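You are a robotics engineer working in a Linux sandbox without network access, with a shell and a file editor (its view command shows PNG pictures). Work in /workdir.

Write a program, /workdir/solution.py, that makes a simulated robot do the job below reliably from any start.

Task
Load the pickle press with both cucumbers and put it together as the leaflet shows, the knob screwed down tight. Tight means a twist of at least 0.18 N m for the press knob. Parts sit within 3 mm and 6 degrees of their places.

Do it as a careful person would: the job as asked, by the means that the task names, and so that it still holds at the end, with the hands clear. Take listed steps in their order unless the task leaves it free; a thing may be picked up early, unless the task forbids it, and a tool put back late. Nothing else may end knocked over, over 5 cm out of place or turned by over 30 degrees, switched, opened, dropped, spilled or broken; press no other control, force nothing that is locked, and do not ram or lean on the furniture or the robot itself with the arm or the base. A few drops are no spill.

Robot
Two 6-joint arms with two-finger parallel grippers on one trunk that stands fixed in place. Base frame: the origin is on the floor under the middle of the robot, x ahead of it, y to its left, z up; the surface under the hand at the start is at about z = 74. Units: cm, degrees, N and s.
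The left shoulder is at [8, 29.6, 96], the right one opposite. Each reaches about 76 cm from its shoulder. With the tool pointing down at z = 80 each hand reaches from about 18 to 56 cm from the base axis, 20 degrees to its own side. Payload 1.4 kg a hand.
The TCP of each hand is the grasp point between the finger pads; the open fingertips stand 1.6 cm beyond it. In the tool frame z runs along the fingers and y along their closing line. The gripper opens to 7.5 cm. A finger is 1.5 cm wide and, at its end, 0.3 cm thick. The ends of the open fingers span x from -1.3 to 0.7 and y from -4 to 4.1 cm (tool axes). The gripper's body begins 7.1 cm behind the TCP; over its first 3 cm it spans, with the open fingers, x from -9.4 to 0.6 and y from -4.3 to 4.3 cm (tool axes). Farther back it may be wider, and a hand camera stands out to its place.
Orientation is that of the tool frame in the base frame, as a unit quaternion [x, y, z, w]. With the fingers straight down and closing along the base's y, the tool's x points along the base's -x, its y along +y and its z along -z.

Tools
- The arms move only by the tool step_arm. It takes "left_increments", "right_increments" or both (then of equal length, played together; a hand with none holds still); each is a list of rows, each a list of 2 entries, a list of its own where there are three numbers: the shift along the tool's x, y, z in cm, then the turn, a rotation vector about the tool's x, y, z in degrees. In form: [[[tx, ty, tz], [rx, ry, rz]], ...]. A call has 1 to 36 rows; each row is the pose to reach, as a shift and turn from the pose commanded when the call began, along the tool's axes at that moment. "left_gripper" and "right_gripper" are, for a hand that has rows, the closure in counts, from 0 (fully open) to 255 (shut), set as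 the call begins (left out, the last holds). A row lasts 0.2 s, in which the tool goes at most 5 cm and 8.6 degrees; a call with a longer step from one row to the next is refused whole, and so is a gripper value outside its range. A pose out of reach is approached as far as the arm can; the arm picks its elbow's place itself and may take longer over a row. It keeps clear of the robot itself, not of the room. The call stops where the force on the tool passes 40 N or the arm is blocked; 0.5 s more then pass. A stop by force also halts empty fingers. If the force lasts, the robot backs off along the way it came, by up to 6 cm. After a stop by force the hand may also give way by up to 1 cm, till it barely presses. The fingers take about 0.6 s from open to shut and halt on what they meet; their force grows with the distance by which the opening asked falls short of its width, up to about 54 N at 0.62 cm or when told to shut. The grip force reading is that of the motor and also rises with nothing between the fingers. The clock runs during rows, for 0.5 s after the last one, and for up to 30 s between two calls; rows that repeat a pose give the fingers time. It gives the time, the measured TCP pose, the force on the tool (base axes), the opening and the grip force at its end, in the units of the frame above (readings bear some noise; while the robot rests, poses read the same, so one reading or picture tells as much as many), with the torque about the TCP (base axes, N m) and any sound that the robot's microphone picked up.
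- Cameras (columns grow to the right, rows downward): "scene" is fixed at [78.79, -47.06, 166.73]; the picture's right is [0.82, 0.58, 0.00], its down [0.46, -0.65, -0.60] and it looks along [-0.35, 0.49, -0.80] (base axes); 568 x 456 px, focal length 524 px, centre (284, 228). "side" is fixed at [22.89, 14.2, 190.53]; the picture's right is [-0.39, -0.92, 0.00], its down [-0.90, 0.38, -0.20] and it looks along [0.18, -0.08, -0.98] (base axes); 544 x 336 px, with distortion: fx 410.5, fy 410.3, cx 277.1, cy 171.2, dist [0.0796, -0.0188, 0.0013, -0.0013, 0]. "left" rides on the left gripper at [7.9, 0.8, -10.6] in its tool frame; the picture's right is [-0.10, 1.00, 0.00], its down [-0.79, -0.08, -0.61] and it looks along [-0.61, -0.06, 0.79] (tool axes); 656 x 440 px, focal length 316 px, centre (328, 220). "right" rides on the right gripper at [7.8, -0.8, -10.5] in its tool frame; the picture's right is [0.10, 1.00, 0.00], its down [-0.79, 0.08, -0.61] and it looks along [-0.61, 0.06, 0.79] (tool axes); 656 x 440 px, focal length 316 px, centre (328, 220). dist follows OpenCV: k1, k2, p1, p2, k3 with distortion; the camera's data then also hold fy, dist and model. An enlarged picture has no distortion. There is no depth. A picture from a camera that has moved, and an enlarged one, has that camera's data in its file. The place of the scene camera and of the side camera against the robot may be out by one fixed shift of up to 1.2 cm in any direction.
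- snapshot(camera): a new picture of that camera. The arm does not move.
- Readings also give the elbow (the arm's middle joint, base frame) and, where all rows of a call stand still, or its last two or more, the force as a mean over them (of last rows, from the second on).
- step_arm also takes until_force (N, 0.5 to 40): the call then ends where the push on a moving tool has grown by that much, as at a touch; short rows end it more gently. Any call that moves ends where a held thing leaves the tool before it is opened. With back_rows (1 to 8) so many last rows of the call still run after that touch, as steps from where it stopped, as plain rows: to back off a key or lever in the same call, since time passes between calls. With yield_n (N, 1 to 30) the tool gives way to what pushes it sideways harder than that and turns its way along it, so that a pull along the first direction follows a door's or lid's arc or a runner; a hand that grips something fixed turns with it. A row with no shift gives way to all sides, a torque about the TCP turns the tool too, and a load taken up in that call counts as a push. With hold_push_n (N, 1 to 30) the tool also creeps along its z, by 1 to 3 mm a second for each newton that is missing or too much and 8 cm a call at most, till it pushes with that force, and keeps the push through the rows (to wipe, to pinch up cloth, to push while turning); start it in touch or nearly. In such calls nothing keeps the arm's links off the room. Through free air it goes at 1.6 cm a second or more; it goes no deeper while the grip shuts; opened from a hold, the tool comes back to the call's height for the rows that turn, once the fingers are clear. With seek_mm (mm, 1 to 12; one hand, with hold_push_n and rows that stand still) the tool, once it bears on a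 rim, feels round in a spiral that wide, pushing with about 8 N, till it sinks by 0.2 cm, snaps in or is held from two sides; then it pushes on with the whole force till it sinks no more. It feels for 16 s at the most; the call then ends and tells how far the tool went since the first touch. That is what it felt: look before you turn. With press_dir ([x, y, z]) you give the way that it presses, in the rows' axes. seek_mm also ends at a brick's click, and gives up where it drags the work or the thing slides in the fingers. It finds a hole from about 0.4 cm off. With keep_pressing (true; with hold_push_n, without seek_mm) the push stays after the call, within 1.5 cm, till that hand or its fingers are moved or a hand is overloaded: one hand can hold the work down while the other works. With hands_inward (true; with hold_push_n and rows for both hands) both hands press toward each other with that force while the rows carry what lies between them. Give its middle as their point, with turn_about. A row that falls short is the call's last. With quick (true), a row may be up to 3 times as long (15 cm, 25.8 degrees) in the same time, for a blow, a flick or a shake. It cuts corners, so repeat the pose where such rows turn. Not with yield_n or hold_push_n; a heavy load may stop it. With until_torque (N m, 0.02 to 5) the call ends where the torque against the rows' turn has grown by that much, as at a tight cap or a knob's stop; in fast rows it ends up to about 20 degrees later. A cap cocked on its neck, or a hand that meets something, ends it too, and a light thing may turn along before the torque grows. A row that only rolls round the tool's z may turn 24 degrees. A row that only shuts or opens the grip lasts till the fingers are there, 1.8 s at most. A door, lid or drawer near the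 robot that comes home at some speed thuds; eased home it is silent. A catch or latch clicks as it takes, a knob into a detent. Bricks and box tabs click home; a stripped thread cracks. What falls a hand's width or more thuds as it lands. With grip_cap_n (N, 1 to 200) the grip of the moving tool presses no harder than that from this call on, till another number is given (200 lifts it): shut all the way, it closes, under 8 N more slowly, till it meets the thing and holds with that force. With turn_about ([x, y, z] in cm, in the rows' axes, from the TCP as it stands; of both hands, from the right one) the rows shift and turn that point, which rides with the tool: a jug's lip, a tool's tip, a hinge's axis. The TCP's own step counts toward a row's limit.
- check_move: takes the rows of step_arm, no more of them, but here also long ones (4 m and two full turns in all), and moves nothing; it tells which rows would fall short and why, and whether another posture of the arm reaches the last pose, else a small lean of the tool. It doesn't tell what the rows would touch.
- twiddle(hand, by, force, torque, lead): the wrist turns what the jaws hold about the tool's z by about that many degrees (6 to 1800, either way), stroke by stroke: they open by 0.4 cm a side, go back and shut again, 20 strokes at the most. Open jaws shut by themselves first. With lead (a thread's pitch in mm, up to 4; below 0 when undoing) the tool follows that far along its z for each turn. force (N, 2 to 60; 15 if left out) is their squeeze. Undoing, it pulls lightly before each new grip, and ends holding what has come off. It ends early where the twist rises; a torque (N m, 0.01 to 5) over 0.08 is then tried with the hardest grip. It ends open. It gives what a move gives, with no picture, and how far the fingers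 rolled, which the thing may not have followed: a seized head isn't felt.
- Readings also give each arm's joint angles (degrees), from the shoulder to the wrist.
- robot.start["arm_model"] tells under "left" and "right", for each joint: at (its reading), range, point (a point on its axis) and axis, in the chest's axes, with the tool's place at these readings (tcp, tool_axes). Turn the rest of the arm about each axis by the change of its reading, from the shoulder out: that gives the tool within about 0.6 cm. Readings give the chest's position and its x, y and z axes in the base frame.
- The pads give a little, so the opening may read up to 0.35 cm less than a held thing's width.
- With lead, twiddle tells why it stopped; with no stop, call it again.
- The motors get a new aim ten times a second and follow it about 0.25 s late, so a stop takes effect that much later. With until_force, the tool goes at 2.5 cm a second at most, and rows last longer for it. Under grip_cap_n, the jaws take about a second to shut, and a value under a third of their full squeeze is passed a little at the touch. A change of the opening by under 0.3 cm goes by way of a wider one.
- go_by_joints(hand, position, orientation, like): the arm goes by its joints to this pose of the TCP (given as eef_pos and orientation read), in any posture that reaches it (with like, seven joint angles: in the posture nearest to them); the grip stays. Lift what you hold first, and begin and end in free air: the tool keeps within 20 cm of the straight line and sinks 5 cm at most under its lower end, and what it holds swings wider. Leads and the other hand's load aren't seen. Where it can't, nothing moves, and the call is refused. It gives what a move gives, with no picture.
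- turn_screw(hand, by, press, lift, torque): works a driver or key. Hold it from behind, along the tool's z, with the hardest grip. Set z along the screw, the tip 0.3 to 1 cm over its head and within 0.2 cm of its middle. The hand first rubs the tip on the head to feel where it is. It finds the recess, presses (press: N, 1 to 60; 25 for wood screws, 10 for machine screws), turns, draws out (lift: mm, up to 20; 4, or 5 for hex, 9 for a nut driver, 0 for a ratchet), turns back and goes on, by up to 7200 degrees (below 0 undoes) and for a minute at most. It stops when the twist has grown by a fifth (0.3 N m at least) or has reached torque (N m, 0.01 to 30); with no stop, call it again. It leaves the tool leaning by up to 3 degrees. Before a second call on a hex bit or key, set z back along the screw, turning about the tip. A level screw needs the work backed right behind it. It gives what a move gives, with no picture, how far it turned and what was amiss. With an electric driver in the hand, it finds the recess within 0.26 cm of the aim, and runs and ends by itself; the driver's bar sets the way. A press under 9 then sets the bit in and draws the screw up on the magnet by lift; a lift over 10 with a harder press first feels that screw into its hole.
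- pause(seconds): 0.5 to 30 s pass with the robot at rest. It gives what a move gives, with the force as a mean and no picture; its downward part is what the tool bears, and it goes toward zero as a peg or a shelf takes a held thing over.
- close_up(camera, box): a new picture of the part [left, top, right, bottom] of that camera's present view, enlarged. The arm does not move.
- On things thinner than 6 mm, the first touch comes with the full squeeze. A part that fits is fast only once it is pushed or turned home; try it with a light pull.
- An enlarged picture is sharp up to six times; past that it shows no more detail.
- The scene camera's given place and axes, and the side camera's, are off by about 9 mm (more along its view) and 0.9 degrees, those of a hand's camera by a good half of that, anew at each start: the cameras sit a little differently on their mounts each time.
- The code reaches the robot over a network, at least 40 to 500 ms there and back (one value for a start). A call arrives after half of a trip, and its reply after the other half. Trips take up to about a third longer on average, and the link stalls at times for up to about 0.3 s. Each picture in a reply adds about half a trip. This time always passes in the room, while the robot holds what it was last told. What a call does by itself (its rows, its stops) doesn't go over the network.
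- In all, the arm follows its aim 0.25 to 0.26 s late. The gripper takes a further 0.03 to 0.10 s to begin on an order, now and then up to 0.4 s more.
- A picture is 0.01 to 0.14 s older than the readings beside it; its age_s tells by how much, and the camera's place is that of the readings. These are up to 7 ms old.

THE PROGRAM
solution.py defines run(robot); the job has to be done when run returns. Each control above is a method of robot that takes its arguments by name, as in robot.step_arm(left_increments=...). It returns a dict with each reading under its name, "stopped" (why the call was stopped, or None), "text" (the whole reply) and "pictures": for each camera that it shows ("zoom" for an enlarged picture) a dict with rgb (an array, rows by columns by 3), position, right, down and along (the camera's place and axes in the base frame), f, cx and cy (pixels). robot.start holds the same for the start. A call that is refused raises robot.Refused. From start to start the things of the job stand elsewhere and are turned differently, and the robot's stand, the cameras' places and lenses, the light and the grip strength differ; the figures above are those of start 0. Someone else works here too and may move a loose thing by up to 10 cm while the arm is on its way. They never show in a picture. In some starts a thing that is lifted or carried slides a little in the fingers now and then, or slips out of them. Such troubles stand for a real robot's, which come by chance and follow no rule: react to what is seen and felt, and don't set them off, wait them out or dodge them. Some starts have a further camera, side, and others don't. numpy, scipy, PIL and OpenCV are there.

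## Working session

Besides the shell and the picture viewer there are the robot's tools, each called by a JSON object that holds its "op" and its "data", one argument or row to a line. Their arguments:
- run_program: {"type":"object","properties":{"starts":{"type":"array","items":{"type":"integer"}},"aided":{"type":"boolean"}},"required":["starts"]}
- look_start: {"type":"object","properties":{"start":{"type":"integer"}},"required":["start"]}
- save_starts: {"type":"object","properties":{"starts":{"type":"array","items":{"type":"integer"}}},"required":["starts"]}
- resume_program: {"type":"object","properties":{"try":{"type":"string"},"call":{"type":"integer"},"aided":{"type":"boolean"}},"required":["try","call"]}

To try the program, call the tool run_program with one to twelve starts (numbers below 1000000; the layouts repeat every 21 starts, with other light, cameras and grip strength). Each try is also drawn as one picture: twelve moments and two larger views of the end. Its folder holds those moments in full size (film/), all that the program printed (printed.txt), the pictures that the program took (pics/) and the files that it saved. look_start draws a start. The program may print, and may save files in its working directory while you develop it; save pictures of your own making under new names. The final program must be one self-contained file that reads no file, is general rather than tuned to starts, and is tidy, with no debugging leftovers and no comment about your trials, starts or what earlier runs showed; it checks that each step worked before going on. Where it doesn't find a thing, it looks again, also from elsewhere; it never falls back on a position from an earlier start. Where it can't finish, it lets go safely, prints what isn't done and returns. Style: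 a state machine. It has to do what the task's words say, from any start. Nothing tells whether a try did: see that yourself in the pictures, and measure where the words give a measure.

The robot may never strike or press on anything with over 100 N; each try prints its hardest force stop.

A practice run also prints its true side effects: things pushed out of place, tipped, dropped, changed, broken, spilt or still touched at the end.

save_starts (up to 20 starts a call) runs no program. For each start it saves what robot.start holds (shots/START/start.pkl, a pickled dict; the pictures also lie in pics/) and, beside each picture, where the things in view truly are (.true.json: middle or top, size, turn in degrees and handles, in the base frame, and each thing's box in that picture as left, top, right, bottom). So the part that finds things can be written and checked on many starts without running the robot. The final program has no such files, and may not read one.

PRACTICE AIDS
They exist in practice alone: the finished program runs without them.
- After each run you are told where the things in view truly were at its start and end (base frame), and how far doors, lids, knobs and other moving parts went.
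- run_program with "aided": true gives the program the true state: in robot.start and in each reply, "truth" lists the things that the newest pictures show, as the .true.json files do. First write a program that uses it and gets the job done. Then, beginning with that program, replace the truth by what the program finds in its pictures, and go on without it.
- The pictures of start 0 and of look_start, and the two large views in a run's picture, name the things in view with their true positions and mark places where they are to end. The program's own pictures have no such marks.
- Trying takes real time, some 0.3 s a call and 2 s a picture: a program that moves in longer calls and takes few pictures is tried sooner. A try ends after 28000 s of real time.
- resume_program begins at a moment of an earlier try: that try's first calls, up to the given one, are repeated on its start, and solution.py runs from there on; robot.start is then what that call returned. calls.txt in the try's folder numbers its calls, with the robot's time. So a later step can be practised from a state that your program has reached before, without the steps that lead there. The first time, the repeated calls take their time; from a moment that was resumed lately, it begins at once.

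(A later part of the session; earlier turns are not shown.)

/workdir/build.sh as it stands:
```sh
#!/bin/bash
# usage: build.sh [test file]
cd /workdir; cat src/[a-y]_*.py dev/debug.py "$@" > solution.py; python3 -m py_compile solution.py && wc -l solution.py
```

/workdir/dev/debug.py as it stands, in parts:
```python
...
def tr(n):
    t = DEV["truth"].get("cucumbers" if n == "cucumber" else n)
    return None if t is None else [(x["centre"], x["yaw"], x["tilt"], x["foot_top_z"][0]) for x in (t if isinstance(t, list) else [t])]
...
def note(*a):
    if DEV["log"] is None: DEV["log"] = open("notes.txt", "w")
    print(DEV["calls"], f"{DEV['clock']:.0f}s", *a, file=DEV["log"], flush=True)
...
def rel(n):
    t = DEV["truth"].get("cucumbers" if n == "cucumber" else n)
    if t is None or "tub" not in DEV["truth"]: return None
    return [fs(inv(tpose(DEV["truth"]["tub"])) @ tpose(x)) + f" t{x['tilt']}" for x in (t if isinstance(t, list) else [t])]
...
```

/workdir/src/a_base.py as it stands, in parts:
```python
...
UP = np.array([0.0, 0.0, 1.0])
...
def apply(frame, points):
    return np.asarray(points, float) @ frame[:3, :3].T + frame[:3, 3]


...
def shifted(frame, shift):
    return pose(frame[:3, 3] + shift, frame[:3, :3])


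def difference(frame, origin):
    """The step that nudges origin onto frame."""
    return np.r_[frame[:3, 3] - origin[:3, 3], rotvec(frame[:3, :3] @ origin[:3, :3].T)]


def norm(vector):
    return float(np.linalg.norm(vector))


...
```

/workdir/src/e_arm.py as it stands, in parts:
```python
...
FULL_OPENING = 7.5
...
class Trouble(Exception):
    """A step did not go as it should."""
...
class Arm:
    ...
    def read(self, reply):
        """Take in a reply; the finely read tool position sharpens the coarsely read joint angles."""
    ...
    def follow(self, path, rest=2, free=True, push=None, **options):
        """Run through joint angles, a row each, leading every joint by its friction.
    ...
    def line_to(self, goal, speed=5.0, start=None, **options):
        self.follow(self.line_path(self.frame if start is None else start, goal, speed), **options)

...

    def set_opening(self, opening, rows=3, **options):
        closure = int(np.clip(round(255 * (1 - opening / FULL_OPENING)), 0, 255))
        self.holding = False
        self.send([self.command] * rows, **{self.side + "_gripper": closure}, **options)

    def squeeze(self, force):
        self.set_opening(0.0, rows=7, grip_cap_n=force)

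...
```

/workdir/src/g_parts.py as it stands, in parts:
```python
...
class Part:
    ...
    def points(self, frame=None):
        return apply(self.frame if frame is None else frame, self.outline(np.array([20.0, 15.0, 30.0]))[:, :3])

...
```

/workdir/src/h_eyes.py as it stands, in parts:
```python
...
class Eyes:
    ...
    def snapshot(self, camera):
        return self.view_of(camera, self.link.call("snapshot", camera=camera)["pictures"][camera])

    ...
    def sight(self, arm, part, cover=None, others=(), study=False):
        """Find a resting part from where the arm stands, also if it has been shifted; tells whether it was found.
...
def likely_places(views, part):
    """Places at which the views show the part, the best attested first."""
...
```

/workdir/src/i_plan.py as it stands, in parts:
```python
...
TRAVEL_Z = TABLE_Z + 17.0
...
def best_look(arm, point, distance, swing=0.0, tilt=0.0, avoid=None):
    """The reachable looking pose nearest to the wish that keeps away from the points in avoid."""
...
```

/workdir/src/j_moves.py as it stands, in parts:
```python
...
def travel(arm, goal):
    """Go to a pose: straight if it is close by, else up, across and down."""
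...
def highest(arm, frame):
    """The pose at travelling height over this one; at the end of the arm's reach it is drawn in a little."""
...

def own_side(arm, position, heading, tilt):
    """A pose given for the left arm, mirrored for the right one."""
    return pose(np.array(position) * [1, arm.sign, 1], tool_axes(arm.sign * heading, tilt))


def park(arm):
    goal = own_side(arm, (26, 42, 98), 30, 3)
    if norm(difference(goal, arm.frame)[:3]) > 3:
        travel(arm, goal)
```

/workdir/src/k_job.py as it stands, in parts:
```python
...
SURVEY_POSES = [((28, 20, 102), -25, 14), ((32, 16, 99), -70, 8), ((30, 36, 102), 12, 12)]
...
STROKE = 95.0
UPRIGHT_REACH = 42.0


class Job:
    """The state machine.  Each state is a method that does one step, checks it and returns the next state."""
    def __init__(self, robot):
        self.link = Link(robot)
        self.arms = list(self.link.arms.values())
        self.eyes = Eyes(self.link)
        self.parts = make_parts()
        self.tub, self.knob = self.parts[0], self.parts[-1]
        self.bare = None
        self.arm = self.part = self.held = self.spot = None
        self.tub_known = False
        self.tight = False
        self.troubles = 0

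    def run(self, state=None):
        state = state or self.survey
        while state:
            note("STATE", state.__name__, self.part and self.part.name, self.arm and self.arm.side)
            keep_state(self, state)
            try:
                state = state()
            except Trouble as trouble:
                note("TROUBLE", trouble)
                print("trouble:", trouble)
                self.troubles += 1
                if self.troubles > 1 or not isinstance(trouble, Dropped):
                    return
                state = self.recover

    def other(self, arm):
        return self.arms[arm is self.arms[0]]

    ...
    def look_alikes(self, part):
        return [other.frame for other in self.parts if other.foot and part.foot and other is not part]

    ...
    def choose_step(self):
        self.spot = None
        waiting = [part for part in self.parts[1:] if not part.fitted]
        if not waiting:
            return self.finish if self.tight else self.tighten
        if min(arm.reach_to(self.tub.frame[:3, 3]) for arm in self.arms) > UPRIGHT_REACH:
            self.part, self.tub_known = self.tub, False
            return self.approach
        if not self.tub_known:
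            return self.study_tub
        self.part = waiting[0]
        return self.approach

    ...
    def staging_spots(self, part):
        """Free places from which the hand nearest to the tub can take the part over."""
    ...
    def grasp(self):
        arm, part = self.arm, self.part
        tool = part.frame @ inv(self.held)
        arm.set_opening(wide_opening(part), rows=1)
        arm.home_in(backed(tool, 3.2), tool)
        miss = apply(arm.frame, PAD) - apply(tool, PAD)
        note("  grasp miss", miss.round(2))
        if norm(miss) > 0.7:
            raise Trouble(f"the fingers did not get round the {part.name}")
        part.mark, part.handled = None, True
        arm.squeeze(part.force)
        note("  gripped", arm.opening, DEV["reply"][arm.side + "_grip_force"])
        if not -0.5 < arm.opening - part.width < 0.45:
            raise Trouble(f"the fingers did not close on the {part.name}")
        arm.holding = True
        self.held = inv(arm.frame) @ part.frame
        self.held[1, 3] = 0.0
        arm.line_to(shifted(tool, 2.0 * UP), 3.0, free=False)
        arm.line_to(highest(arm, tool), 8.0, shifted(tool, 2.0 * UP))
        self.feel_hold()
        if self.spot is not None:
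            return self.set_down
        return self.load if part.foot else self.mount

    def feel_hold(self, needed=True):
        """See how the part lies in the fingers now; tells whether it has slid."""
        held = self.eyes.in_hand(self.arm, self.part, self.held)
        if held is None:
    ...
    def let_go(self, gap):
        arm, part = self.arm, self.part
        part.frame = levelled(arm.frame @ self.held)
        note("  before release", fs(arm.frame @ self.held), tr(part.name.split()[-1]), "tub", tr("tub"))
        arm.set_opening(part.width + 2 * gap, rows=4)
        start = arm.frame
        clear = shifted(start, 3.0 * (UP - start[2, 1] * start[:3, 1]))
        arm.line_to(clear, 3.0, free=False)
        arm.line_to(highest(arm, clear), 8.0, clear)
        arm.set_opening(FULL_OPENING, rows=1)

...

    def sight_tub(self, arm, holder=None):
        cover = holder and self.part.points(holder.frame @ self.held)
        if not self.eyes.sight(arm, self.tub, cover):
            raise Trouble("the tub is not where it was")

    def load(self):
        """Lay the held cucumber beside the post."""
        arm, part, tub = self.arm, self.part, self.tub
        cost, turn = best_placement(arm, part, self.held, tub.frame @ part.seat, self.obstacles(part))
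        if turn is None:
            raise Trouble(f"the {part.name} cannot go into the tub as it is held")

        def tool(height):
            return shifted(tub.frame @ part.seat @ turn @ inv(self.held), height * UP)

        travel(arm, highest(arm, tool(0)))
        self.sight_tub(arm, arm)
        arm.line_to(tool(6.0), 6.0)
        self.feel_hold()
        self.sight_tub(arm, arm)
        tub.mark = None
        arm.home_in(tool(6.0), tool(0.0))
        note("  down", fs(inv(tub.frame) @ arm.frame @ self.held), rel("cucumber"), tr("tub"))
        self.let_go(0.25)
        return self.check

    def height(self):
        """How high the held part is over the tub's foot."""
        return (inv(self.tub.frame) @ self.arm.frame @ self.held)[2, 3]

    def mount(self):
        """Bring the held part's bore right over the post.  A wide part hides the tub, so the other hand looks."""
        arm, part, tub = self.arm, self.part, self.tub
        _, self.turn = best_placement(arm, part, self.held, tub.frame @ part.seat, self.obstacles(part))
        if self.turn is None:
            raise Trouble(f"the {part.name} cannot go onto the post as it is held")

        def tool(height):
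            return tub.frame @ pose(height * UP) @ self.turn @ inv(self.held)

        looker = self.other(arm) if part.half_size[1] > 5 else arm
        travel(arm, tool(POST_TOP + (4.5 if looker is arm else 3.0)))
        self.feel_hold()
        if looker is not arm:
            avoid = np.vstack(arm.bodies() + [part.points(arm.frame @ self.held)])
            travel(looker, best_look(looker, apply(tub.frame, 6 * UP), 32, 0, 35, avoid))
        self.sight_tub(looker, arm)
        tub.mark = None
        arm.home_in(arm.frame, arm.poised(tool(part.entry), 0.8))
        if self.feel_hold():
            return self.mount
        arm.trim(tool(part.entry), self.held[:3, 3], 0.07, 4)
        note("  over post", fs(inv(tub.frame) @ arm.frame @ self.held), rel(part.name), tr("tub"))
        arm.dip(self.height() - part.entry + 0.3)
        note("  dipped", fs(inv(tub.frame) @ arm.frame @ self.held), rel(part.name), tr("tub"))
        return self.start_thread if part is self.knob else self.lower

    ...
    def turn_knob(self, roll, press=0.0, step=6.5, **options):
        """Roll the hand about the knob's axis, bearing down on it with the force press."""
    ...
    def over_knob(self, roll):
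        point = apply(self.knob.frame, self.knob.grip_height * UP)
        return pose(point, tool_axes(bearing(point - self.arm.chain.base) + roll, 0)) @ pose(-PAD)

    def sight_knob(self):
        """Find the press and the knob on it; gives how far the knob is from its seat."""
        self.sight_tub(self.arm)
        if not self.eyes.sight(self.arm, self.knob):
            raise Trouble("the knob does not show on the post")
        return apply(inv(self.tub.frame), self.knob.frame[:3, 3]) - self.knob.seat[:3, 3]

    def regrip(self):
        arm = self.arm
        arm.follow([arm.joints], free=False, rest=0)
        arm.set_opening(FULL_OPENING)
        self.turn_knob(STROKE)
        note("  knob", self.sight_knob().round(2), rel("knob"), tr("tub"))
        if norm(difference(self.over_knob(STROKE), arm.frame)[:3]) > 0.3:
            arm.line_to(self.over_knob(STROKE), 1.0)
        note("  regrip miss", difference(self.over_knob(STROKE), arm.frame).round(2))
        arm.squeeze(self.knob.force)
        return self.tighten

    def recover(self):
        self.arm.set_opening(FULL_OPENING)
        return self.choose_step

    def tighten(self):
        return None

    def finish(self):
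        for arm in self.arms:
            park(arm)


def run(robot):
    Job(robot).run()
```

```bash
cd /workdir && cat src/g_parts.py src/h_eyes.py src/i_plan.py
```

```text
# ---------------------------------------------------------------- the parts, and searching for them

class Part:
    """A thing of the job: what it looks like, how it is gripped, and where it was last seen."""

    def __init__(self, name, outline, half_size, face, period, colour, colour_spread, grip, seat, foot=0.0):
        self.name, self.own_outline = name, outline
        self.half_size = np.array(half_size, float)
        self.face = face                    # height of the surface that shows its colour
        self.period = period                # the turn after which it looks the same; 0 if round
        self.colour, self.colour_spread = np.array(colour), np.array(colour_spread)
        self.width, self.grip_height, self.force = grip
        self.seat = pose(seat)              # its place in the tub's frame
        self.foot = foot                    # height of its origin over what it rests on
        self.frame = None
        self.mark = None
        self.handled = False
        self.fitted = False
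        self.entry = 7.95 if name == "lid" else 10.0
        self.least_score = dict(knob=0.42, plate=0.3, lid=0.25).get(name, 0.15)

    def outline(self, eye):
        return self.own_outline(eye)

    def points(self, frame=None):
        return apply(self.frame if frame is None else frame, self.outline(np.array([20.0, 15.0, 30.0]))[:, :3])

    def turns(self, step, span=180.0):
        """Turns about the vertical that are worth telling apart, the smallest first."""
        turns = np.arange(-90, 90, step)
        return sorted((t for t in turns if abs(t) <= span and -self.period / 2 <= t < self.period / 2), key=abs) or [0]


class Tub(Part):
    """The tub, together with all that has been put into it."""

    def __init__(self):
        super().__init__("tub", None, (9.5, 6.75), 3.0, 180, (-0.15, -0.19, -0.1), (0.06, 0.07, 0.2),
                         (1.2, 7.6, 40), (0, 0, 0))
        self.contents = {}

    def rim(self):
        corner = circle(1.1, 24)[0]
        sides = [rectangle(D["tub_l"] - inset, D["tub_w"] - inset, 1.0)[0] for inset in (0, D["tub_t"])]
        corners = corner + np.sign(corner) * [D["tub_l"] - 1.3, D["tub_w"] - 1.3, 0]
        return apply(self.frame, np.vstack([corners] + sides) + D["tub_h"] * UP)

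    def post(self):
        return apply(self.frame, np.vstack([circle(D["post_r"], 10)[0] + z * UP for z in (7, 8, 9, D["post_h"])]))

    def outline(self, eye):
        inside = self.contents

        def of(name):
            seat = inside[name].seat
            rows = inside[name].outline(apply(inv(seat), eye))
            rows[:, :9] = (rows[:, :9].reshape(-1, 3) @ seat[:3, :3].T).reshape(-1, 9)
            rows[:, :3] += seat[:3, 3]
            return rows

        if "lid" in inside:
            lid = of("lid")
            if "knob" in inside:
                return lid[np.linalg.norm(lid[:, :2], axis=1) > 3]
            return np.vstack([lid[np.linalg.norm(lid[:, :2], axis=1) > 3], post_outline(eye, 8.8)])
        if "sleeve" in inside:
            return np.vstack([wall_outline(eye), of("sleeve")])
        if "plate" in inside:
            return np.vstack([wall_outline(eye), post_outline(eye, 6.0)])
        return np.vstack([wall_outline(eye), post_outline(eye, 4.0)]) if inside else tub_outline(eye)


def make_parts():
    white, white_spread = (-0.1, -0.09, 0.2), (0.06, 0.07, 0.25)
    cucumbers = [Part(name, cucumber_outline, (7.8, 1.3), 0.3, 180, (0.2, -0.66, -0.73), (0.15, 0.3, 0.4),
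                      (2.6, 0.3, 22), (0, y, 1.7), foot=1.3)
                 for name, y in (("first cucumber", 3.2), ("second cucumber", -3.2))]
    return [Tub(), *cucumbers,
            Part("plate", plate_outline, (8.7, 5.95), 0.4, 180, white, white_spread, (2.6, 1.9, 40), (0, 0, 2.93)),
            Part("sleeve", sleeve_outline, (1.2, 1.2), 1.6, 0, (-0.27, -0.95, -0.05), (0.12, 0.22, 0.4),
                 (2.4, 2.0, 30), (0, 0, 5.73)),
            Part("lid", lid_outline, (9.7, 6.95), 0.8, 180, (-1.2, -0.32, 0.05), (0.25, 0.2, 0.4),
                 (4.0, 1.95, 45), (0, 0, 5.35)),
            Part("knob", knob_outline, (2.3, 2.3), 3.0, 60, white, white_spread, (5.0, 2.3, 40), (0, 0, 8.53))]


MAP_STEP = 0.4
MAP_CELLS = np.stack(np.meshgrid(np.arange(14, 82, MAP_STEP), np.arange(-62, 74, MAP_STEP), indexing="ij"), axis=-1)


def likeness(view, z, colour, spread):
    """A map of the table, as seen at the height z: how like the colour each cell is, and which cells show."""
    pixels = view.project(np.dstack([MAP_CELLS, np.full(MAP_CELLS.shape[:2], z)]))
    shown = view.shows(pixels)
    r, g, b = (np.log(sample(plane, pixels) + 0.03) for plane in view.planes)
    distance = (np.dstack([g - r, b - g, np.maximum(r, g)]) - colour) / spread
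    return (np.exp(-0.5 * np.sum(distance ** 2, axis=2)) * shown).astype(np.float32), shown


def colour_spots(view, part, count=5):
    """Patches of the part's colour, size and shape in the picture, as (how clear, pose)."""
    z = TABLE_Z + 0.2 + part.foot
    alike, _ = likeness(view, z + part.face, part.colour, part.colour_spread)
    extent = np.ceil((norm(part.half_size) + 3) / MAP_STEP)
    offsets = np.moveaxis(np.mgrid[-extent:extent + 1, -extent:extent + 1], 0, -1) * MAP_STEP
    turns = part.turns(10) if part.period == 180 else [0]
    responses = []
    for turn in turns:
        beyond = np.max(np.abs(offsets @ rot_z(turn)[:2, :2]) - part.half_size, axis=2)
        inner, outer = beyond < 0, (beyond > 0.8) & (beyond < 2.2)
        responses.append(cv2.filter2D(alike, -1, inner / inner.sum() - outer / outer.sum()))
    response, best_turn = np.max(responses, axis=0), np.argmax(responses, axis=0)
    spots = []
    while len(spots) < count and response.max() > 0.15:
        cell = np.unravel_index(response.argmax(), response.shape)
        spot = pose([*MAP_CELLS[cell], z], rot_z(turns[best_turn[cell]]))
        spots.append((response[cell], spot))
        local = (MAP_CELLS - MAP_CELLS[cell]) @ spot[:2, :2]
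        response[np.all(np.abs(local) < part.half_size + 1.0, axis=2)] = 0
    return spots


def fit_near(view, part, guess, sigma, span=1.2, turn=6.0):
    """Fit a part that lies within about span cm and turn degrees of the guess."""
    turns = part.turns(10) if part.period < 180 else part.turns(3, turn)
    _, frame = sweep(view, part.outline, guess, span, max(0.2, span / 6), turns)
    frame = refine([view], part.outline, frame, sigma, 0.4 + 0.6 * sigma[2]).frame
    frame = nudged(guess, difference(frame, guess) * [1, 1, sigma[2] > 0.2, 0, 0, 1]) if sigma[2] < 0.5 else frame
    return refine([view], part.outline, frame, sigma, 0.3 + 0.2 * sigma[2])


def search(view, part, sigma):
    """Fits of the part anywhere on the table, as (score, fit)."""
    found = []
    for clearness, spot in colour_spots(view, part):
        fit = fit_near(view, part, spot, sigma, 2.0 if part.period == 180 else 1.2)
        contrast, _ = sweep(view, part.outline, fit.frame, 0, 0.25, [0])
        if fit.good():
            found.append((clearness * contrast * fit.match * fit.in_view, fit))
    return sorted(found, key=lambda entry: -entry[0])


# ---------------------------------------------------------------- looking

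RESTING = np.array([1.0, 1.0, 0.25, 0.5, 0.5, 5.0])
ON_TABLE = np.array([1.0, 1.0, 0.1, 0.3, 0.3, 5.0])
ANYHOW = np.array([2.0, 2.0, 2.0, 4.0, 4.0, 6.0])
IN_HAND = np.array([0.3, 0.3, 0.3, 1.5, 1.5, 3.0])
FINGER_GAUGE = np.array([-0.09, 0.0, 0.12])


class Eyes:
    """Takes pictures, finds the parts in them, and lets each sighting better the arms' calibration."""

    def __init__(self, link):
        self.link, self.arms = link, link.arms
        self.calibration = Calibration(self.arms.values())
        self.gains, self.shifts = {}, {}

    def view_of(self, camera, picture, gain=None):
        own = self.arms.get(camera)
        frame = shifted(camera_frame(picture), self.shifts.get(camera, 0))
        if own:
            own.note_joints(own.chain.inverse(frame @ inv(own.given_mount)))
            frame = own.frame @ own.mount
        view = View(picture, frame, gain)
        view.camera, view.posture = camera, own and (own.joints, own.play)
        self.gains[camera] = view.gain
        for arm in self.arms.values():
            for body in arm.bodies()[:5 if arm is own else None]:
                view.hide(body, 0.08 if arm is own else 0.3)
        note_view(view)
        return view

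    def refresh(self, view):
        """Bring a hand camera's view up to the newest calibration."""
        if view.posture:
            arm = self.arms[view.camera]
            view.frame = arm.model(*view.posture) @ arm.mount

    def align(self, view, parts):
        """Shift a fixed camera's view so that it agrees with the hand cameras about the wide parts."""
        shifts = []
        for part in parts:
            found = search(view, part, 1.6 * RESTING) if part.mark is not None else []
            if found and found[0][0] > part.least_score:
                shifts.append((self.calibration.marks[part.mark][1] - found[0][1].frame)[:3, 3])
        shifts = [shift for shift in shifts if norm(shift) < 10]
        if shifts:
            self.shifts[view.camera] = self.shifts.get(view.camera, 0) + np.median(shifts, axis=0)
            view.frame = shifted(view.frame, np.median(shifts, axis=0))

    def snapshot(self, camera):
        return self.view_of(camera, self.link.call("snapshot", camera=camera)["pictures"][camera])

    def close_up(self, arm, points, margin):
        """An enlarged picture from the arm's camera of these points and margin cm around them."""
        lens = self.link.start["pictures"][arm.side]
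        size = np.array(lens["rgb"].shape[1::-1])
        local = apply(inv(arm.frame @ arm.mount), points)
        depth = np.maximum(local[:, 2:], 2.0)
        pixels = local[:, :2] / depth * lens["f"] + [lens["cx"], lens["cy"]]
        pad = margin * lens["f"] / depth
        low, high = np.clip((pixels - pad).min(axis=0), 0, size), np.clip((pixels + pad).max(axis=0), 0, size)
        half = size * max(np.max((high - low) / size), 0.22) / 2
        middle = np.clip((low + high) / 2, half, size - half)
        box = np.r_[middle - half, middle + half].round().astype(int).tolist()
        picture = self.link.call("close_up", camera=arm.side, box=box)["pictures"]["zoom"]
        return self.view_of(arm.side, picture, self.gains[arm.side])

    def find_mount(self, arm):
        """Find how the camera sits on the hand from where it sees the fingers."""
        picture = self.link.call("snapshot", camera=arm.side)["pictures"][arm.side]
        gain = self.view_of(arm.side, picture).gain
        views = [View(shot, arm.given_mount, gain) for shot in (picture, self.link.start["pictures"][arm.side])]
        rows = finger_outline(arm.opening)
        rows[:, :3] += FINGER_GAUGE
        _, guess = max((sweep(views[0], lambda eye: rows, pose([0, 0, z]), 1.2, 0.15, [0]) for z in (-0.8, 0, 0.8)),
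                       key=lambda entry: entry[0])
        fit = refine(views, lambda eye: rows, guess, [0.6, 0.6, 0.6, 0.4, 0.4, 0.4], 0.4)
        note_fit("fingers", views[0], lambda eye: rows, fit)
        if fit.good(0.4):
            arm.mount = inv(fit.frame) @ arm.given_mount

    def learn(self, view, part, frame):
        """Enter a hand camera's sighting of a wide, resting part into the calibration."""
        arm = self.arms[view.camera]
        fit = refine([view], part.outline, frame, ANYHOW / 2, 0.15)
        if not fit.good(0.65, 0.6):
            return
        if part.mark is None:
            on_tray = part.name != "tub" and not part.handled
            part.mark = self.calibration.new_mark(fit.frame, TABLE_Z + TRAY_FLOOR * on_tray)
        note("   learn", view.camera, part.name, difference(fit.frame, self.calibration.marks[part.mark][1]).round(2), fit.spread.round(2))
        self.calibration.add(part.mark, arm, view.posture, arm.mount @ inv(view.frame) @ fit.frame, fit.spread)
        self.refresh(view)

    def sight(self, arm, part, cover=None, others=(), study=False):
        """Find a resting part from where the arm stands, also if it has been shifted; tells whether it was found.

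        cover gives the points of a held thing that is in the way, others the places of look-alikes.
        """
        sigma = ON_TABLE if part.name == "tub" else RESTING
        guess = part.frame
        for again in (False, True):
            view = self.close_up(arm, part.points(guess), 1.8)
            if cover is not None:
                view.hide(cover, 0.15)
            fit = fit_near(view, part, guess, sigma)
            note_fit(part.name, view, part.outline, fit)
            if fit.good(0.6, 0.35):
                step = difference(fit.frame, part.frame)
                if norm(step[:2]) > 0.6 or abs(step[5]) > 1.5:
                    part.mark, part.handled = None, True
                in_camera = inv(view.frame) @ fit.frame
                if study or part.mark is not None:
                    self.learn(view, part, fit.frame)
                part.frame = levelled(view.frame @ in_camera)
                note("  sight", part.name, fs(part.frame), "truth", tr(part.name.split()[-1]))
                return True
            if again:
                break
            view = self.snapshot(arm.side)
            if cover is not None:
                view.hide(cover, 0.15)
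            guess = find_shifted(view, part, sigma, others)
            if guess is None:
                break
        return False

    def in_hand(self, arm, part, held):
        """The held part's pose in the tool frame, as its hand's camera shows it; None if it doesn't."""
        guess = arm.frame @ held
        view = self.close_up(arm, part.points(guess), 1.0)
        rough = refine([view], part.outline, guess, IN_HAND, 0.5).frame
        starts = [guess] + [shifted(rough, depth * unit(rough[:3, 3] - view.eye)) for depth in (0, -0.3, 0.3)]
        fit = max((refine([view], part.outline, start, IN_HAND, 0.15) for start in starts), key=lambda fit: fit.match)
        note_fit("held " + part.name, view, part.outline, fit)
        note("  in hand", difference(fit.frame, guess).round(2), "truth", tr(part.name.split()[-1]))
        return arm.mount @ inv(view.frame) @ fit.frame if fit.good(0.55, 0.15) else None


def find_shifted(view, part, sigma, others=()):
    """Where a part has got to within a hand's width of its last place; None if the view doesn't show it."""
    fits = [fit for score, fit in search(view, part, sigma) if score > part.least_score]
    if part.name == "tub":
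        _, guess = sweep(view, part.outline, part.frame, 11, 0.5, part.turns(5, 30))
        fits.append(fit_near(view, part, guess, sigma))
    fits = [fit for fit in fits if fit.good(0.6, 0.35) and norm((fit.frame - part.frame)[:2, 3]) < 16
            and all(norm((fit.frame - other)[:2, 3]) > 2 for other in others)]
    if not fits:
        return None
    frame = max(fits, key=lambda fit: fit.match * np.sqrt(fit.in_view)).frame
    turn = wrap(yaw_of(frame) - yaw_of(part.frame), part.period or 1e-3)
    return pose(frame[:3, 3], rot_z(yaw_of(part.frame) + turn))


def likely_places(views, part):
    """Places at which the views show the part, the best attested first."""
    groups = []
    for view in sorted(views, key=lambda view: not view.posture):
        for score, fit in search(view, part, RESTING * (1 if view.posture else 1.6)):
            if score > part.least_score:
                reach = 2.0 if view.posture else 2.6
                group = next((g for g in groups if norm((g[1] - fit.frame)[:2, 3]) < reach), None)
                if group is None:
                    groups.append([score, levelled(fit.frame)])
                else:
                    group[0] += score
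    note("  places", part.name, [(round(g[0], 2), fs(g[1])) for g in sorted(groups, key=lambda g: -g[0])], tr(part.name.split()[-1]))
    return [frame for _, frame in sorted(groups, key=lambda group: -group[0])]


def bare_table(views):
    """A map of the cells that most of the views show as bare table."""
    votes, count = 0, 0
    for view in views:
        alike, shown = likeness(view, TABLE_Z, (-0.27, -0.38, -0.15), (0.075, 0.11, 0.45))
        weight = shown * (1.0 if view.posture else 0.4)
        votes, count = votes + weight * (alike > 0.3), count + weight
    return cv2.medianBlur((votes > 0.45 * count).astype(np.uint8), 5) > 0


# ---------------------------------------------------------------- planning

PAD = np.array([0.0, 0.0, 0.75])
TRAVEL_Z = TABLE_Z + 17.0
LOOK_BACK = 10.0
SIGHT_ANGLE = 18.0
BEAM_EDGE = np.array([17.0, 86.5])
CAMERA_BODY = hand_pieces(FULL_OPENING)[-1]


@lru_cache(maxsize=None)
def hand_faces(opening):
    pieces = hand_pieces(opening)
    return [ConvexHull(piece).equations for piece in [np.vstack(pieces[:2]), np.vstack(pieces[2:4])] + pieces[4:]]


def clearance(frame, opening, points):
    """The least gap between the hand at this pose and any of the points."""
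    local = apply(inv(frame), points)
    return min(np.max(local @ faces[:, :3].T + faces[:, 3], axis=1).min() for faces in hand_faces(round(opening, 1)))


def backed(frame, distance):
    return frame @ pose([0, 0, -distance])


def raised(frame, z=TRAVEL_Z):
    return shifted(frame, UP * max(z - frame[2, 3], 0.0))


def beam_gap(frame):
    """How far the hand's camera stays in front of or above the beam that carries the arms."""
    return np.max(apply(frame, CAMERA_BODY)[:, ::2] - BEAM_EDGE, axis=1).min()


def strain(arm, *frames):
    """How awkward the worst of these poses is for the arm; infinite if one is out of reach."""
    worst = 0.0
    for frame in frames:
        joints = arm.joints_for(frame, rounds=1)
        room = arm.chain.room(joints)
        if room < 2.0 or (frame[0, 3] < 38 and beam_gap(arm.chain.forward(joints)) < 1.0):
            return np.inf
        worst = max(worst, (max(12 - room, 0) / 7) ** 2 + ((joints[4] - 90) / 45) ** 2 + (joints[5] / 110) ** 2)
    return worst


def crowding(gap, wanted):
    return 5 * max(1 - gap / wanted, 0) ** 2 if gap > -0.1 else np.inf


def wide_opening(part):
    return min(part.width + (1.8 if part.foot else 2.4), FULL_OPENING)


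def holds(arm, part):
    """Ways to hold the part, as (cost, pose of the part in the tool frame)."""
    outward = bearing(part.frame[:3, 3] - arm.chain.base) - yaw_of(part.frame)
    if part.foot:
        headings, offsets = (0, 180), (-4.5, -3.8, 1.9, 2.6, 3.3, 4.1)
    else:
        headings, offsets = range(0, 360, 60) if part.name == "knob" else outward + np.arange(-80, 81, 20), (0,)
    for heading, offset, tilt in product(headings, offsets, range(0, 56, 5)):
        if abs(wrap(heading - outward)) < 105:
            grip = pose(offset * rot_z(heading)[:, 0] + part.grip_height * UP, tool_axes(heading, tilt))
            yield (tilt / 30) ** 2 + (offset / 5) ** 2, pose(PAD) @ inv(grip)


def tilt_of(held):
    """Angle between the fingers and the upright axis of the part they hold."""
    return 180 - lean_of(held)


def pick_options(arms, part, obstacles):
    """Workable ways to pick the part up, as (cost, arm, pose of the part in the tool frame), the best first."""
    options = []
    for arm in arms:
        for cost, held in holds(arm, part) if arm.reach_to(part.frame[:3, 3]) < 76 else ():
            tool = part.frame @ inv(held)
            cost += strain(arm, tool, raised(tool, TRAVEL_Z - 3), backed(tool, LOOK_BACK), backed(tool, 5))
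            if cost < np.inf:
                gap = min(clearance(backed(tool, back), wide_opening(part), obstacles) for back in (0, 3, 6, LOOK_BACK))
                options.append((cost + crowding(gap, 0.6 if part.fitted else 1.2), arm, held))
    return sorted((option for option in options if option[0] < np.inf), key=lambda option: option[0])


def placements(arm, part, held, target):
    """Poses of the held part that amount to the target."""
    if part.period == 180:
        rolls = (0, -5, 5, -10, 10) if part.foot else (0,)
        return [target @ pose(rotation=rot([roll, 0, 0]) @ rot_z(turn)) for turn in (0, 180) for roll in rolls]
    outward = bearing(target[:3, 3] - arm.chain.base) + 90 - bearing((target @ inv(held))[:3, 1])
    return [target @ pose(rotation=rot_z(outward + turn)) for turn in ((90,) if part.period else (0, -35, 35))]


def best_placement(arm, part, held, target, obstacles):
    """The easiest way to put the held part at the target, as (cost, pose relative to the target)."""
    best = (np.inf, None)
    for frame in placements(arm, part, held, target):
        tool = frame @ inv(held)
        cost = strain(arm, tool, raised(tool, TRAVEL_Z - 2))
        if cost < best[0]:
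            cost += crowding(clearance(tool, part.width + 0.4, obstacles), 0.55)
            best = min(best, (cost, inv(target) @ frame), key=lambda entry: entry[0])
    return best


def plan_carry(options, part, target, obstacles, most_tilt=60):
    """The pick option that best suits a target, as (cost, arm, pose in the tool frame); the cost may be infinite."""
    best = (np.inf, None, None)
    for cost, arm, held in options:
        if cost < best[0] and tilt_of(held) <= most_tilt + 0.1:
            cost += best_placement(arm, part, held, target, obstacles)[0]
            best = min(best, (cost, arm, held), key=lambda entry: entry[0])
    return best


def looking_pose(arm, point, distance, heading, tilt):
    """A tool pose from which the camera sees the point, that far off, clear of the fingers."""
    sight = rot([0, -SIGHT_ANGLE, 0]) @ [0, 0, distance]
    return pose(point, tool_axes(heading, tilt)) @ pose(-arm.mount[:3, 3] - sight)


def best_look(arm, point, distance, swing=0.0, tilt=0.0, avoid=None):
    """The reachable looking pose nearest to the wish that keeps away from the points in avoid."""
    outward = bearing(point - arm.chain.base)
    best = (np.inf, None)
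    for more, turn, lean in product((0, 6, 12, 20, 30), (0, -20, 20, -40, 40, -60, 60), range(0, 51, 10)):
        cost = more / 8 + (turn / 50) ** 2 + ((lean - tilt) / 15) ** 2
        frame = looking_pose(arm, point, distance + more, outward + swing + turn, lean)
        if cost < best[0] and frame[2, 3] > TRAVEL_Z - 1:
            cost += strain(arm, frame)
            if cost < best[0] and (avoid is None or clearance(frame, FULL_OPENING, avoid) > 6):
                best = (cost, frame)
    if best[1] is None:
        raise Trouble(f"the {arm.side} hand has nowhere to look from")
    return best[1]


def footprint(part, frame, margin=0.0):
    """The cells of the table's map that a part covers."""
    return np.all(np.abs((MAP_CELLS - frame[:2, 3]) @ frame[:2, :2]) < part.half_size + margin, axis=2)


def free_spots(bare, parts, part, turn=0.0):
    """A map of the gap, in cm, that the part would have round it at each cell of the table."""
    free = bare | (footprint(part, part.frame, 1.2) if part.name == "tub" else False)
    for other in parts:
        if other is not part and not other.fitted:
            free = free & ~footprint(other, other.frame, 1.5 if other.period < 180 or other.name == "tub" else 0.0)
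    gaps = cv2.distanceTransform(np.pad(free, 1).astype(np.uint8), cv2.DIST_L2, 5)[1:-1, 1:-1] * MAP_STEP
    middle = pose([*MAP_CELLS[32, 32], 0], rot_z(yaw_of(part.frame) + turn))
    return cv2.erode(gaps, footprint(part, middle)[:65, :65].astype(np.uint8), borderValue=0)
```

```bash
cd /workdir && python3 - <<'E'
import re
p='src/k_job.py'; s=open(p).read()
s=s.replace('''        self.arm = self.part = self.held = self.spot = None
        self.tub_known = False
        self.tight = False
        self.troubles = 0
''','''        self.arm = self.part = self.held = self.spot = self.turn = None
        self.tub_known = False
        self.knob_gaps, self.twists = [], []
        self.tight = False
        self.troubles = self.hold_troubles = 0
''')
s=s.replace('''                if self.troubles > 1 or not isinstance(trouble, Dropped):
                    return
                state = self.recover
''','''                if self.troubles > 5:
                    return
                state = self.recover
''')
a=s.index("    def regrip(self):"); b=s.index("def run(robot):")
s=s[:a]+'''    def regrip(self):
        """Open the fingers, turn the hand back, see how far the knob has come, and grip it again."""
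        arm, gaps = self.arm, self.knob_gaps
        arm.relax()
        arm.set_opening(FULL_OPENING)
        self.turn_knob(STROKE)
        gaps.append(self.sight_knob()[2])
        note("  knob", round(gaps[-1], 2), rel("knob"), tr("tub"))
        if len(gaps) > 5 and gaps[-6] - gaps[-1] < 0.12:
            raise Trouble("the knob does not go down the thread")
        if norm(difference(self.over_knob(STROKE), arm.frame)[:3]) > 0.3:
            arm.line_to(self.over_knob(STROKE), 1.0)
        arm.squeeze(self.knob.force)
        note("  regripped", arm.opening, difference(self.over_knob(STROKE), arm.frame).round(2))
        return self.tighten

    def tighten(self):
        """One stroke on the knob, bit by bit, till the twist stands well over that of the free thread."""
        near = self.knob_gaps[-1] < 0.25
        for roll in np.linspace(STROKE, -STROKE, 22 if near else 5)[1:]:
            self.turn_knob(roll, KNOB_PRESS, 3.0 if near else 6.5)
            self.twists.append(self.arm.torque[2])
            if self.twists[-1] - np.median(self.twists) > TIGHT_TWIST:
                self.tight = True
                break
        note("  twists", np.array(self.twists[-(21 if near else 4):]), rel("knob"), tr("tub"))
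        return self.finish if self.tight else self.regrip

    def finish(self):
        self.arm.relax()
        self.let_go(1.2)
        travel(self.arm, best_look(self.arm, apply(self.tub.frame, 6 * UP), 26))
        note("  FINAL", self.sight_knob().round(2), *[rel(n) for n in ("knob", "lid", "sleeve", "plate", "cucumber")])
        for arm in self.arms:
            park(arm)
        print("done")

    # -- after a trouble

    def recover(self):
        """Take the hand up and clear, then go on with what it still holds, or look for what was lost."""
        arm = self.arm
        if arm is None:
            return self.survey
        arm.relax()
        if not arm.holding:
            arm.set_opening(arm.opening + 0.6)
        rise(arm)
        if not arm.holding:
            arm.set_opening(FULL_OPENING)
            return self.look_again
        self.feel_hold()
        self.hold_troubles += 1
        if self.hold_troubles > 2 and self.spot is None:
            self.spot = self.staging_spots(self.part)[0]
        return self.deliver

    def look_again(self):
        """Look the table over for the tub and for the part whose turn it is."""
        eyes, views = self.eyes, []
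        for arm in self.arms:
            park(arm)
        for arm in self.arms:
            for station in SURVEY_POSES:
                travel(arm, own_side(arm, *station))
                views.append(eyes.snapshot(arm.side))
            park(arm)
        views += [eyes.snapshot(camera) for camera in self.link.start["pictures"] if camera not in self.link.arms]
        for part in (self.tub, self.part):
            places = [p for p in likely_places(views, part) if all(norm((p - t)[:2, 3]) > 2.5 for t in self.look_alikes(part))]
            if places and (part is not self.tub or not part.contents):
                part.frame, part.mark, part.handled = places[0], None, True
            elif part is not self.tub:
                note("LOST", part.name, tr(part.name.split()[-1]))
                print("lost", part.name)
                return None
        return self.choose_step


'''+s[b:]
s=s.replace('''        self.feel_hold()
        if self.spot is not None:
            return self.set_down
        return self.load if part.foot else self.mount
''','''        self.feel_hold()
        return self.deliver

    def deliver(self):
        if self.spot is not None:
            return self.set_down
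        return self.load if self.part.foot else self.mount
''')
s=s.replace("        arm.holding = True\n","        arm.holding, self.hold_troubles = True, 0\n")
s=s.replace('''        start = arm.frame
        clear = shifted(start, 3.0 * (UP - start[2, 1] * start[:3, 1]))
        arm.line_to(clear, 3.0, free=False)
        arm.line_to(highest(arm, clear), 8.0, clear)
        arm.set_opening''','''        rise(arm)
        arm.set_opening''')
s=s.replace('''    def sight_tub(self, arm, holder=None):
        cover = holder and self.part.points(holder.frame @ self.held)
        if not self.eyes.sight(arm, self.tub, cover):
            raise Trouble("the tub is not where it was")
''','''    def sight_tub(self, arm, holder=None):
        """Find the tub with the arm's camera, past what the holder holds; tells whether it has moved."""
        before = self.tub.frame
        cover = holder and self.part.points(holder.frame @ self.held)
        if not self.eyes.sight(arm, self.tub, cover):
            raise Trouble("the tub is not where it was")
        step = difference(self.tub.frame, before)
        return norm(step[:2]) > 0.8 or abs(step[5]) > 4
''')
s=s.replace('''        self.sight_tub(arm, arm)
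        arm.line_to(tool(6.0), 6.0)
        self.feel_hold()
        self.sight_tub(arm, arm)
''','''        if self.sight_tub(arm, arm):
            return self.load
        arm.line_to(tool(6.0), 6.0)
        if self.feel_hold() or self.sight_tub(arm, arm):
            return self.load
''')
s=s.replace('''        self.sight_tub(looker, arm)
''','''        if self.sight_tub(looker, arm):
            park(self.other(arm))
            return self.mount
''')
s=s.replace("UPRIGHT_REACH = 42.0\n","UPRIGHT_REACH = 42.0\nKNOB_PRESS = 3.0\nTIGHT_TWIST = 0.28\n")
s=s.replace('''        if not waiting:
            return self.finish if self.tight else self.tighten
''','''        if not waiting:
            return None
''')
open(p,'w').write(s)
p='src/e_arm.py'; s=open(p).read()
s=s.replace('''    def set_opening(self''','''    def relax(self):
        """Command the arm to where it stands, so that it pushes on nothing."""
        self.heading = np.zeros(6)
        self.follow([self.joints], rest=0, free=False)

    def set_opening(self''')
open(p,'w').write(s)
p='src/j_moves.py'; s=open(p).read()
s=s.replace('''def own_side''','''def rise(arm):
    """Draw the fingers up along what lies between them, then go on to travelling height."""
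    start = arm.frame
    if start[2, 3] < TRAVEL_Z - 3.0:
        clear = shifted(start, 3.0 * (UP - start[2, 1] * start[:3, 1]))
        arm.line_to(clear, 3.0, free=False)
        arm.line_to(highest(arm, clear), 8.0, clear)


def own_side''')
open(p,'w').write(s)
E
./build.sh
```

```text
1950 solution.py
```

{"op": "run_program", "data": {
  "starts": [3,4,6,7],
  "aided": true
}}

```text
start 3: the program ran to its end; ended at 274 s after 140 calls; force stops 0; side effects: pickle cucumber2 is still touched; picture: runs/023_start3/film.png
truly, at the start (base frame, cm): pickle tub middle [53.0, 6.4, 79.0], turned -98.0 degrees; cucumber middle [55.0, 42.0, 75.7], turned -3.0 degrees; cucumber middle [53.5, 36.3, 75.7], turned -3.0 degrees; press plate middle [53.6, 26.3, 75.8], turned -3.0 degrees; press sleeve middle [54.0, -30.4, 75.8], turned -113.0 degrees; press lid middle [54.5, -15.1, 75.5], turned 0.0 degrees; press knob middle [38.2, -4.0, 75.6], turned -122.0 degrees; oak tray middle [54.5, -19.7, 74.6], turned -90.0 degrees; cucumber tray middle [53.9, 32.3, 74.6], turned -93.0 degrees
truly, at the end (base frame, cm): pickle tub middle [30.8, 12.5, 79.0], turned -98.0 degrees; cucumber middle [55.0, 42.0, 75.7], turned -3.0 degrees; cucumber middle [27.5, 12.8, 81.7], turned -98.0 degrees; press plate middle [53.6, 26.3, 75.8], turned -3.0 degrees; press sleeve middle [54.0, -30.4, 75.8], turned -113.0 degrees; press lid middle [54.5, -15.1, 75.5], turned 0.0 degrees; press knob middle [38.2, -4.0, 75.6], turned -122.0 degrees; cucumber tray middle [53.9, 32.3, 74.6], turned -93.0 degrees; oak tray middle [54.5, -19.7, 74.6], turned -90.0 degrees
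trouble: the tub is not where it was
trouble: the tub is not where it was
trouble: the tub is not where it was
trouble: the tub is not where it was
trouble: the tub is not where it was
trouble: the tub is not where it was

start 4: the program ran to its end; ended at 418 s after 185 calls; force stops 0; side effects: pickle plate is still touched; picture: runs/023_start4/film.png
truly, at the start (base frame, cm): pickle tub middle [55.5, 1.5, 79.0], turned -83.0 degrees; cucumber middle [52.8, 39.5, 75.7], turned -8.0 degrees; cucumber middle [50.8, 34.0, 75.7], turned -8.0 degrees; press plate middle [50.0, 24.0, 75.8], turned -8.0 degrees; press sleeve middle [44.5, -29.1, 75.8], turned -62.0 degrees; press lid middle [52.2, -19.0, 75.5], turned 1.0 degrees; press knob middle [39.9, -5.7, 75.6], turned 147.0 degrees; cucumber tray middle [50.8, 29.9, 74.6], turned -98.0 degrees; oak tray middle [52.3, -23.6, 74.6], turned -89.0 degrees
truly, at the end (base frame, cm): pickle tub middle [31.2, 10.5, 79.0], turned -83.0 degrees; cucumber middle [27.9, 10.3, 75.7], turned -83.0 degrees; cucumber middle [34.9, 11.3, 75.7], turned -82.0 degrees; press plate middle [31.1, 10.6, 88.4], turned -82.0 degrees; press sleeve middle [44.5, -29.1, 75.8], turned -62.0 degrees; press lid middle [52.2, -19.0, 75.5], turned 1.0 degrees; press knob middle [39.9, -5.7, 75.6], turned 147.0 degrees; cucumber tray middle [50.8, 29.9, 74.6], turned -98.0 degrees; oak tray middle [52.3, -23.6, 74.6], turned -89.0 degrees
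trouble: the tub is not where it was
trouble: the tub is not where it was
trouble: the tub is not where it was
trouble: the tub is not where it was
trouble: the tub is not where it was
trouble: the tub is not where it was

start 6: the program ran to its end; ended at 477 s after 236 calls; force stops 0; side effects: none; picture: runs/023_start6/film.png
truly, at the start (base frame, cm): pickle tub middle [45.0, 20.3, 79.0], turned 4.0 degrees; cucumber middle [48.7, 56.3, 75.7], turned -2.0 degrees; cucumber middle [47.3, 50.6, 75.7], turned -2.0 degrees; press plate middle [47.5, 40.6, 75.8], turned -2.0 degrees; press sleeve middle [27.2, 0.3, 75.4], turned 107.0 degrees; press lid middle [49.5, -0.1, 75.5], turned 0.0 degrees; press knob middle [44.6, -24.6, 75.6], turned -122.0 degrees; cucumber tray middle [47.7, 46.6, 74.6], turned -92.0 degrees
truly, at the end (base frame, cm): pickle tub middle [45.0, 20.1, 79.0], turned 4.0 degrees; cucumber middle [48.7, 56.3, 75.7], turned -2.0 degrees; cucumber middle [44.6, 23.8, 75.7], turned 5.0 degrees; press plate middle [47.5, 40.6, 75.8], turned -2.0 degrees; press sleeve middle [27.2, 0.3, 75.4], turned 107.0 degrees; press lid middle [49.5, -0.1, 75.5], turned 0.0 degrees; press knob middle [44.6, -24.6, 75.6], turned -122.0 degrees; cucumber tray middle [47.7, 46.5, 74.6], turned -92.0 degrees
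trouble: it slipped out of the left hand
trouble: the fingers did not get round the second cucumber
trouble: the fingers did not get round the second cucumber
trouble: the fingers did not get round the second cucumber
trouble: the fingers did not get round the second cucumber
trouble: the fingers did not get round the second cucumber

start 7: the program ran to its end; ended at 197 s after 111 calls; force stops 0; side effects: pickle cucumber2 is still touched; picture: runs/023_start7/film.png
truly, at the start (base frame, cm): pickle tub middle [52.2, 11.1, 79.0], turned -83.0 degrees; cucumber middle [53.7, 46.4, 75.7], turned 3.0 degrees; cucumber middle [52.8, 40.6, 75.7], turned 3.0 degrees; press plate middle [54.0, 30.6, 75.8], turned 3.0 degrees; press sleeve middle [38.1, 2.7, 75.4], turned 77.0 degrees; press lid middle [54.5, -10.1, 75.5], turned 0.0 degrees; press knob middle [59.1, -33.4, 75.6], turned 129.0 degrees; cucumber tray middle [53.7, 36.6, 74.6], turned -87.0 degrees; oak tray middle [54.5, -14.7, 74.6], turned -90.0 degrees
truly, at the end (base frame, cm): pickle tub middle [28.0, -3.6, 79.0], turned -84.0 degrees; cucumber middle [53.7, 46.4, 75.7], turned 3.0 degrees; cucumber middle [30.9, -3.2, 90.1], turned -84.0 degrees; press plate middle [54.0, 30.6, 75.8], turned 3.0 degrees; press sleeve middle [38.1, 2.7, 75.4], turned 77.0 degrees; press lid middle [54.5, -10.1, 75.5], turned 0.0 degrees; press knob middle [59.1, -33.4, 75.6], turned 129.0 degrees; oak tray middle [54.5, -14.7, 74.6], turned -90.0 degrees
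trouble: the tub is not where it was
trouble: the tub is not where it was
trouble: the tub is not where it was
trouble: the first cucumber cannot be set down as it is held
trouble: the first cucumber cannot be set down as it is held
trouble: the first cucumber cannot be set down as it is held
```

```bash
cd /workdir; for s in 3 4 7; do echo == $s; grep -n -m1 -B9 TROUBLE runs/023_start$s/notes.txt | cut -c1-190; done; echo == 6; grep -B3 TROUBLE runs/023_start6/notes.txt | cut -c1-220 | head -30; grep plan runs/023_start6/notes.txt | grep -v fit | head
```

```text
== 3
77-69 161s   sight first cucumber [53.8  36.92 75.48] y-3.0 l0.0 truth [([55.0, 42.0, 75.7], -3.0, 11, 74.1), ([53.5, 36.3, 75.7], -3.0, 11, 74.1)]
78-69 161s STATE grasp first cucumber left
79-72 167s   grasp miss [ 0.27 -0.25  0.25]
80-73 170s   gripped 2.52 17.7
81-76 176s   fit held first cucumber [52.79 36.78 88.55] y-3.8 l1.5 m0.98 v0.50 [0.25 0.02 0.19 1.5  1.08 0.4 ]
82-76 176s   in hand [ 0.05  0.05  0.31  0.05  0.85 -0.41] truth [([55.0, 42.0, 75.7], -3.0, 11, 74.1), ([52.2, 36.2, 88.3], -4.0, 7, 86.8)]
83-76 176s STATE deliver first cucumber left
84-76 176s STATE load first cucumber left
85-78 182s   fit tub [30.41 13.13 74.08] y81.4 l0.2 m0.87 v0.25 [0.03 0.05 0.06 0.17 0.19 0.28]
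86:79 182s TROUBLE the tub is not where it was
== 4
84-76 193s   in hand [-0.18 -0.02  0.16  0.   -0.09 -0.15] truth [([52.8, 39.5, 75.7], -8.0, 11, 74.1), ([50.9, 33.8, 89.4], -8.0, 9, 87.9)]
85-76 193s STATE deliver first cucumber left
86-76 193s STATE load first cucumber left
87-78 198s   fit tub [31.24 10.57 74.06] y-83.4 l0.1 m0.84 v0.52 [0.01 0.03 0.03 0.15 0.15 0.16]
88-78 198s   sight tub [31.24 10.57 74.06] y-83.4 l0.0 truth [([31.2, 10.5, 79.0], -83.0, 0, 74.0)]
89-80 202s   fit held first cucumber [34.32 10.81 81.77] y-83.7 l4.7 m1.00 v0.54 [0.04 0.25 0.19 1.07 1.49 0.28]
90-80 202s   in hand [-0.01 -0.02 -0.02 -0.14 -0.01 -0.01] truth [([52.8, 39.5, 75.7], -8.0, 11, 74.1), ([34.2, 10.7, 81.8], -83.0, 15, 80.2)]
91-81 202s   fit tub [31.25 11.78 74.01] y-83.3 l0.3 m0.54 v0.56 [0.01 0.05 0.02 0.2  0.2  0.16]
92-83 202s   fit tub [31.87  6.39 74.02] y-83.3 l0.3 m0.58 v0.64 [0.02 0.09 0.02 0.19 0.24 0.13]
93:83 202s TROUBLE the tub is not where it was
== 7
85-76 160s STATE load first cucumber left
86-78 166s   fit tub [28.13 -3.67 74.15] y-83.9 l0.0 m0.79 v0.39 [0.02 0.03 0.04 0.15 0.16 0.19]
87-78 166s   sight tub [28.13 -3.67 74.15] y-83.9 l0.0 truth [([28.0, -3.6, 79.0], -84.0, 0, 74.0)]
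88-78 166s STATE load first cucumber left
89-80 168s   fit tub [28.23 -3.63 74.15] y-83.8 l0.1 m0.74 v0.48 [0.02 0.03 0.03 0.15 0.15 0.17]
90-80 168s   sight tub [28.23 -3.63 74.15] y-83.8 l0.0 truth [([28.0, -3.6, 79.0], -84.0, 0, 74.0)]
91-82 171s   fit held first cucumber [31.25 -3.28 81.91] y-84.2 l9.9 m0.99 v0.52 [0.04 0.25 0.19 1.09 1.5  0.35]
92-82 171s   in hand [-0.01 -0.01  0.03  0.05  0.   -0.03] truth [([53.7, 46.4, 75.7], 3.0, 11, 74.1), ([31.0, -2.9, 82.0], -84.0, 21, 80.3)]
93-83 171s   fit tub [28.02 -2.45 74.05] y-83.9 l0.1 m0.51 v0.53 [0.01 0.05 0.02 0.22 0.22 0.21]
94:84 171s TROUBLE the tub is not where it was
== 6
57 114s   grasp miss [-0.23 -0.25 -0.2 ]
58 117s   gripped 2.52 21.0
60 121s STOP stopped in row 7 (left hand): the held thing left the tool; the commanded pose is now the measured one []
60 121s TROUBLE it slipped out of the left hand
--
113 223s   sight second cucumber [47.08 55.93 75.8 ] y-2.1 l0.0 truth [([48.7, 56.3, 75.7], -2.0, 11, 74.1), ([44.6, 23.8, 75.7], 5.0, 56, 73.9)]
113 223s STATE grasp second cucumber left
116 229s   grasp miss [0.41 0.46 0.44]
116 229s TROUBLE the fingers did not get round the second cucumber
--
143 287s   sight second cucumber [47.09 55.86 75.82] y-2.2 l0.0 truth [([48.7, 56.3, 75.7], -2.0, 11, 74.1), ([44.6, 23.8, 75.7], 5.0, 56, 73.9)]
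143 287s STATE grasp second cucumber left
146 293s   grasp miss [0.59 0.65 0.71]
146 293s TROUBLE the fingers did not get round the second cucumber
--
173 349s   sight second cucumber [47.25 55.8  75.73] y-2.3 l0.0 truth [([48.7, 56.3, 75.7], -2.0, 11, 74.1), ([44.6, 23.8, 75.7], 5.0, 56, 73.9)]
173 349s STATE grasp second cucumber left
176 354s   grasp miss [0.73 0.7  0.69]
176 354s TROUBLE the fingers did not get round the second cucumber
--
203 411s   sight second cucumber [47.04 55.88 75.87] y-2.4 l0.0 truth [([48.7, 56.3, 75.7], -2.0, 11, 74.1), ([44.6, 23.8, 75.7], 5.0, 56, 73.9)]
203 411s STATE grasp second cucumber left
206 416s   grasp miss [0.77 0.82 0.82]
206 416s TROUBLE the fingers did not get round the second cucumber
--
233 472s   sight second cucumber [47.14 55.85 75.84] y-2.7 l0.0 truth [([48.7, 56.3, 75.7], -2.0, 11, 74.1), ([44.6, 23.8, 75.7], 5.0, 56, 73.9)]
233 472s STATE grasp second cucumber left
236 477s   grasp miss [0.67 0.65 0.71]
236 477s TROUBLE the fingers did not get round the second cucumber
49 101s   plan left tilt 5 [2.6 0.  0.8] False
82 160s   plan left tilt 5 [2.6 0.  0.8] False
108 210s   plan left tilt 35 [-3.5  0.   3.6] False
138 268s   plan left tilt 35 [-3.5  0.   3.6] False
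168 332s   plan left tilt 35 [-3.5  0.   3.6] False
198 393s   plan left tilt 35 [-3.5  0.   3.6] False
228 455s   plan left tilt 35 [-3.5  0.   3.6] False
```

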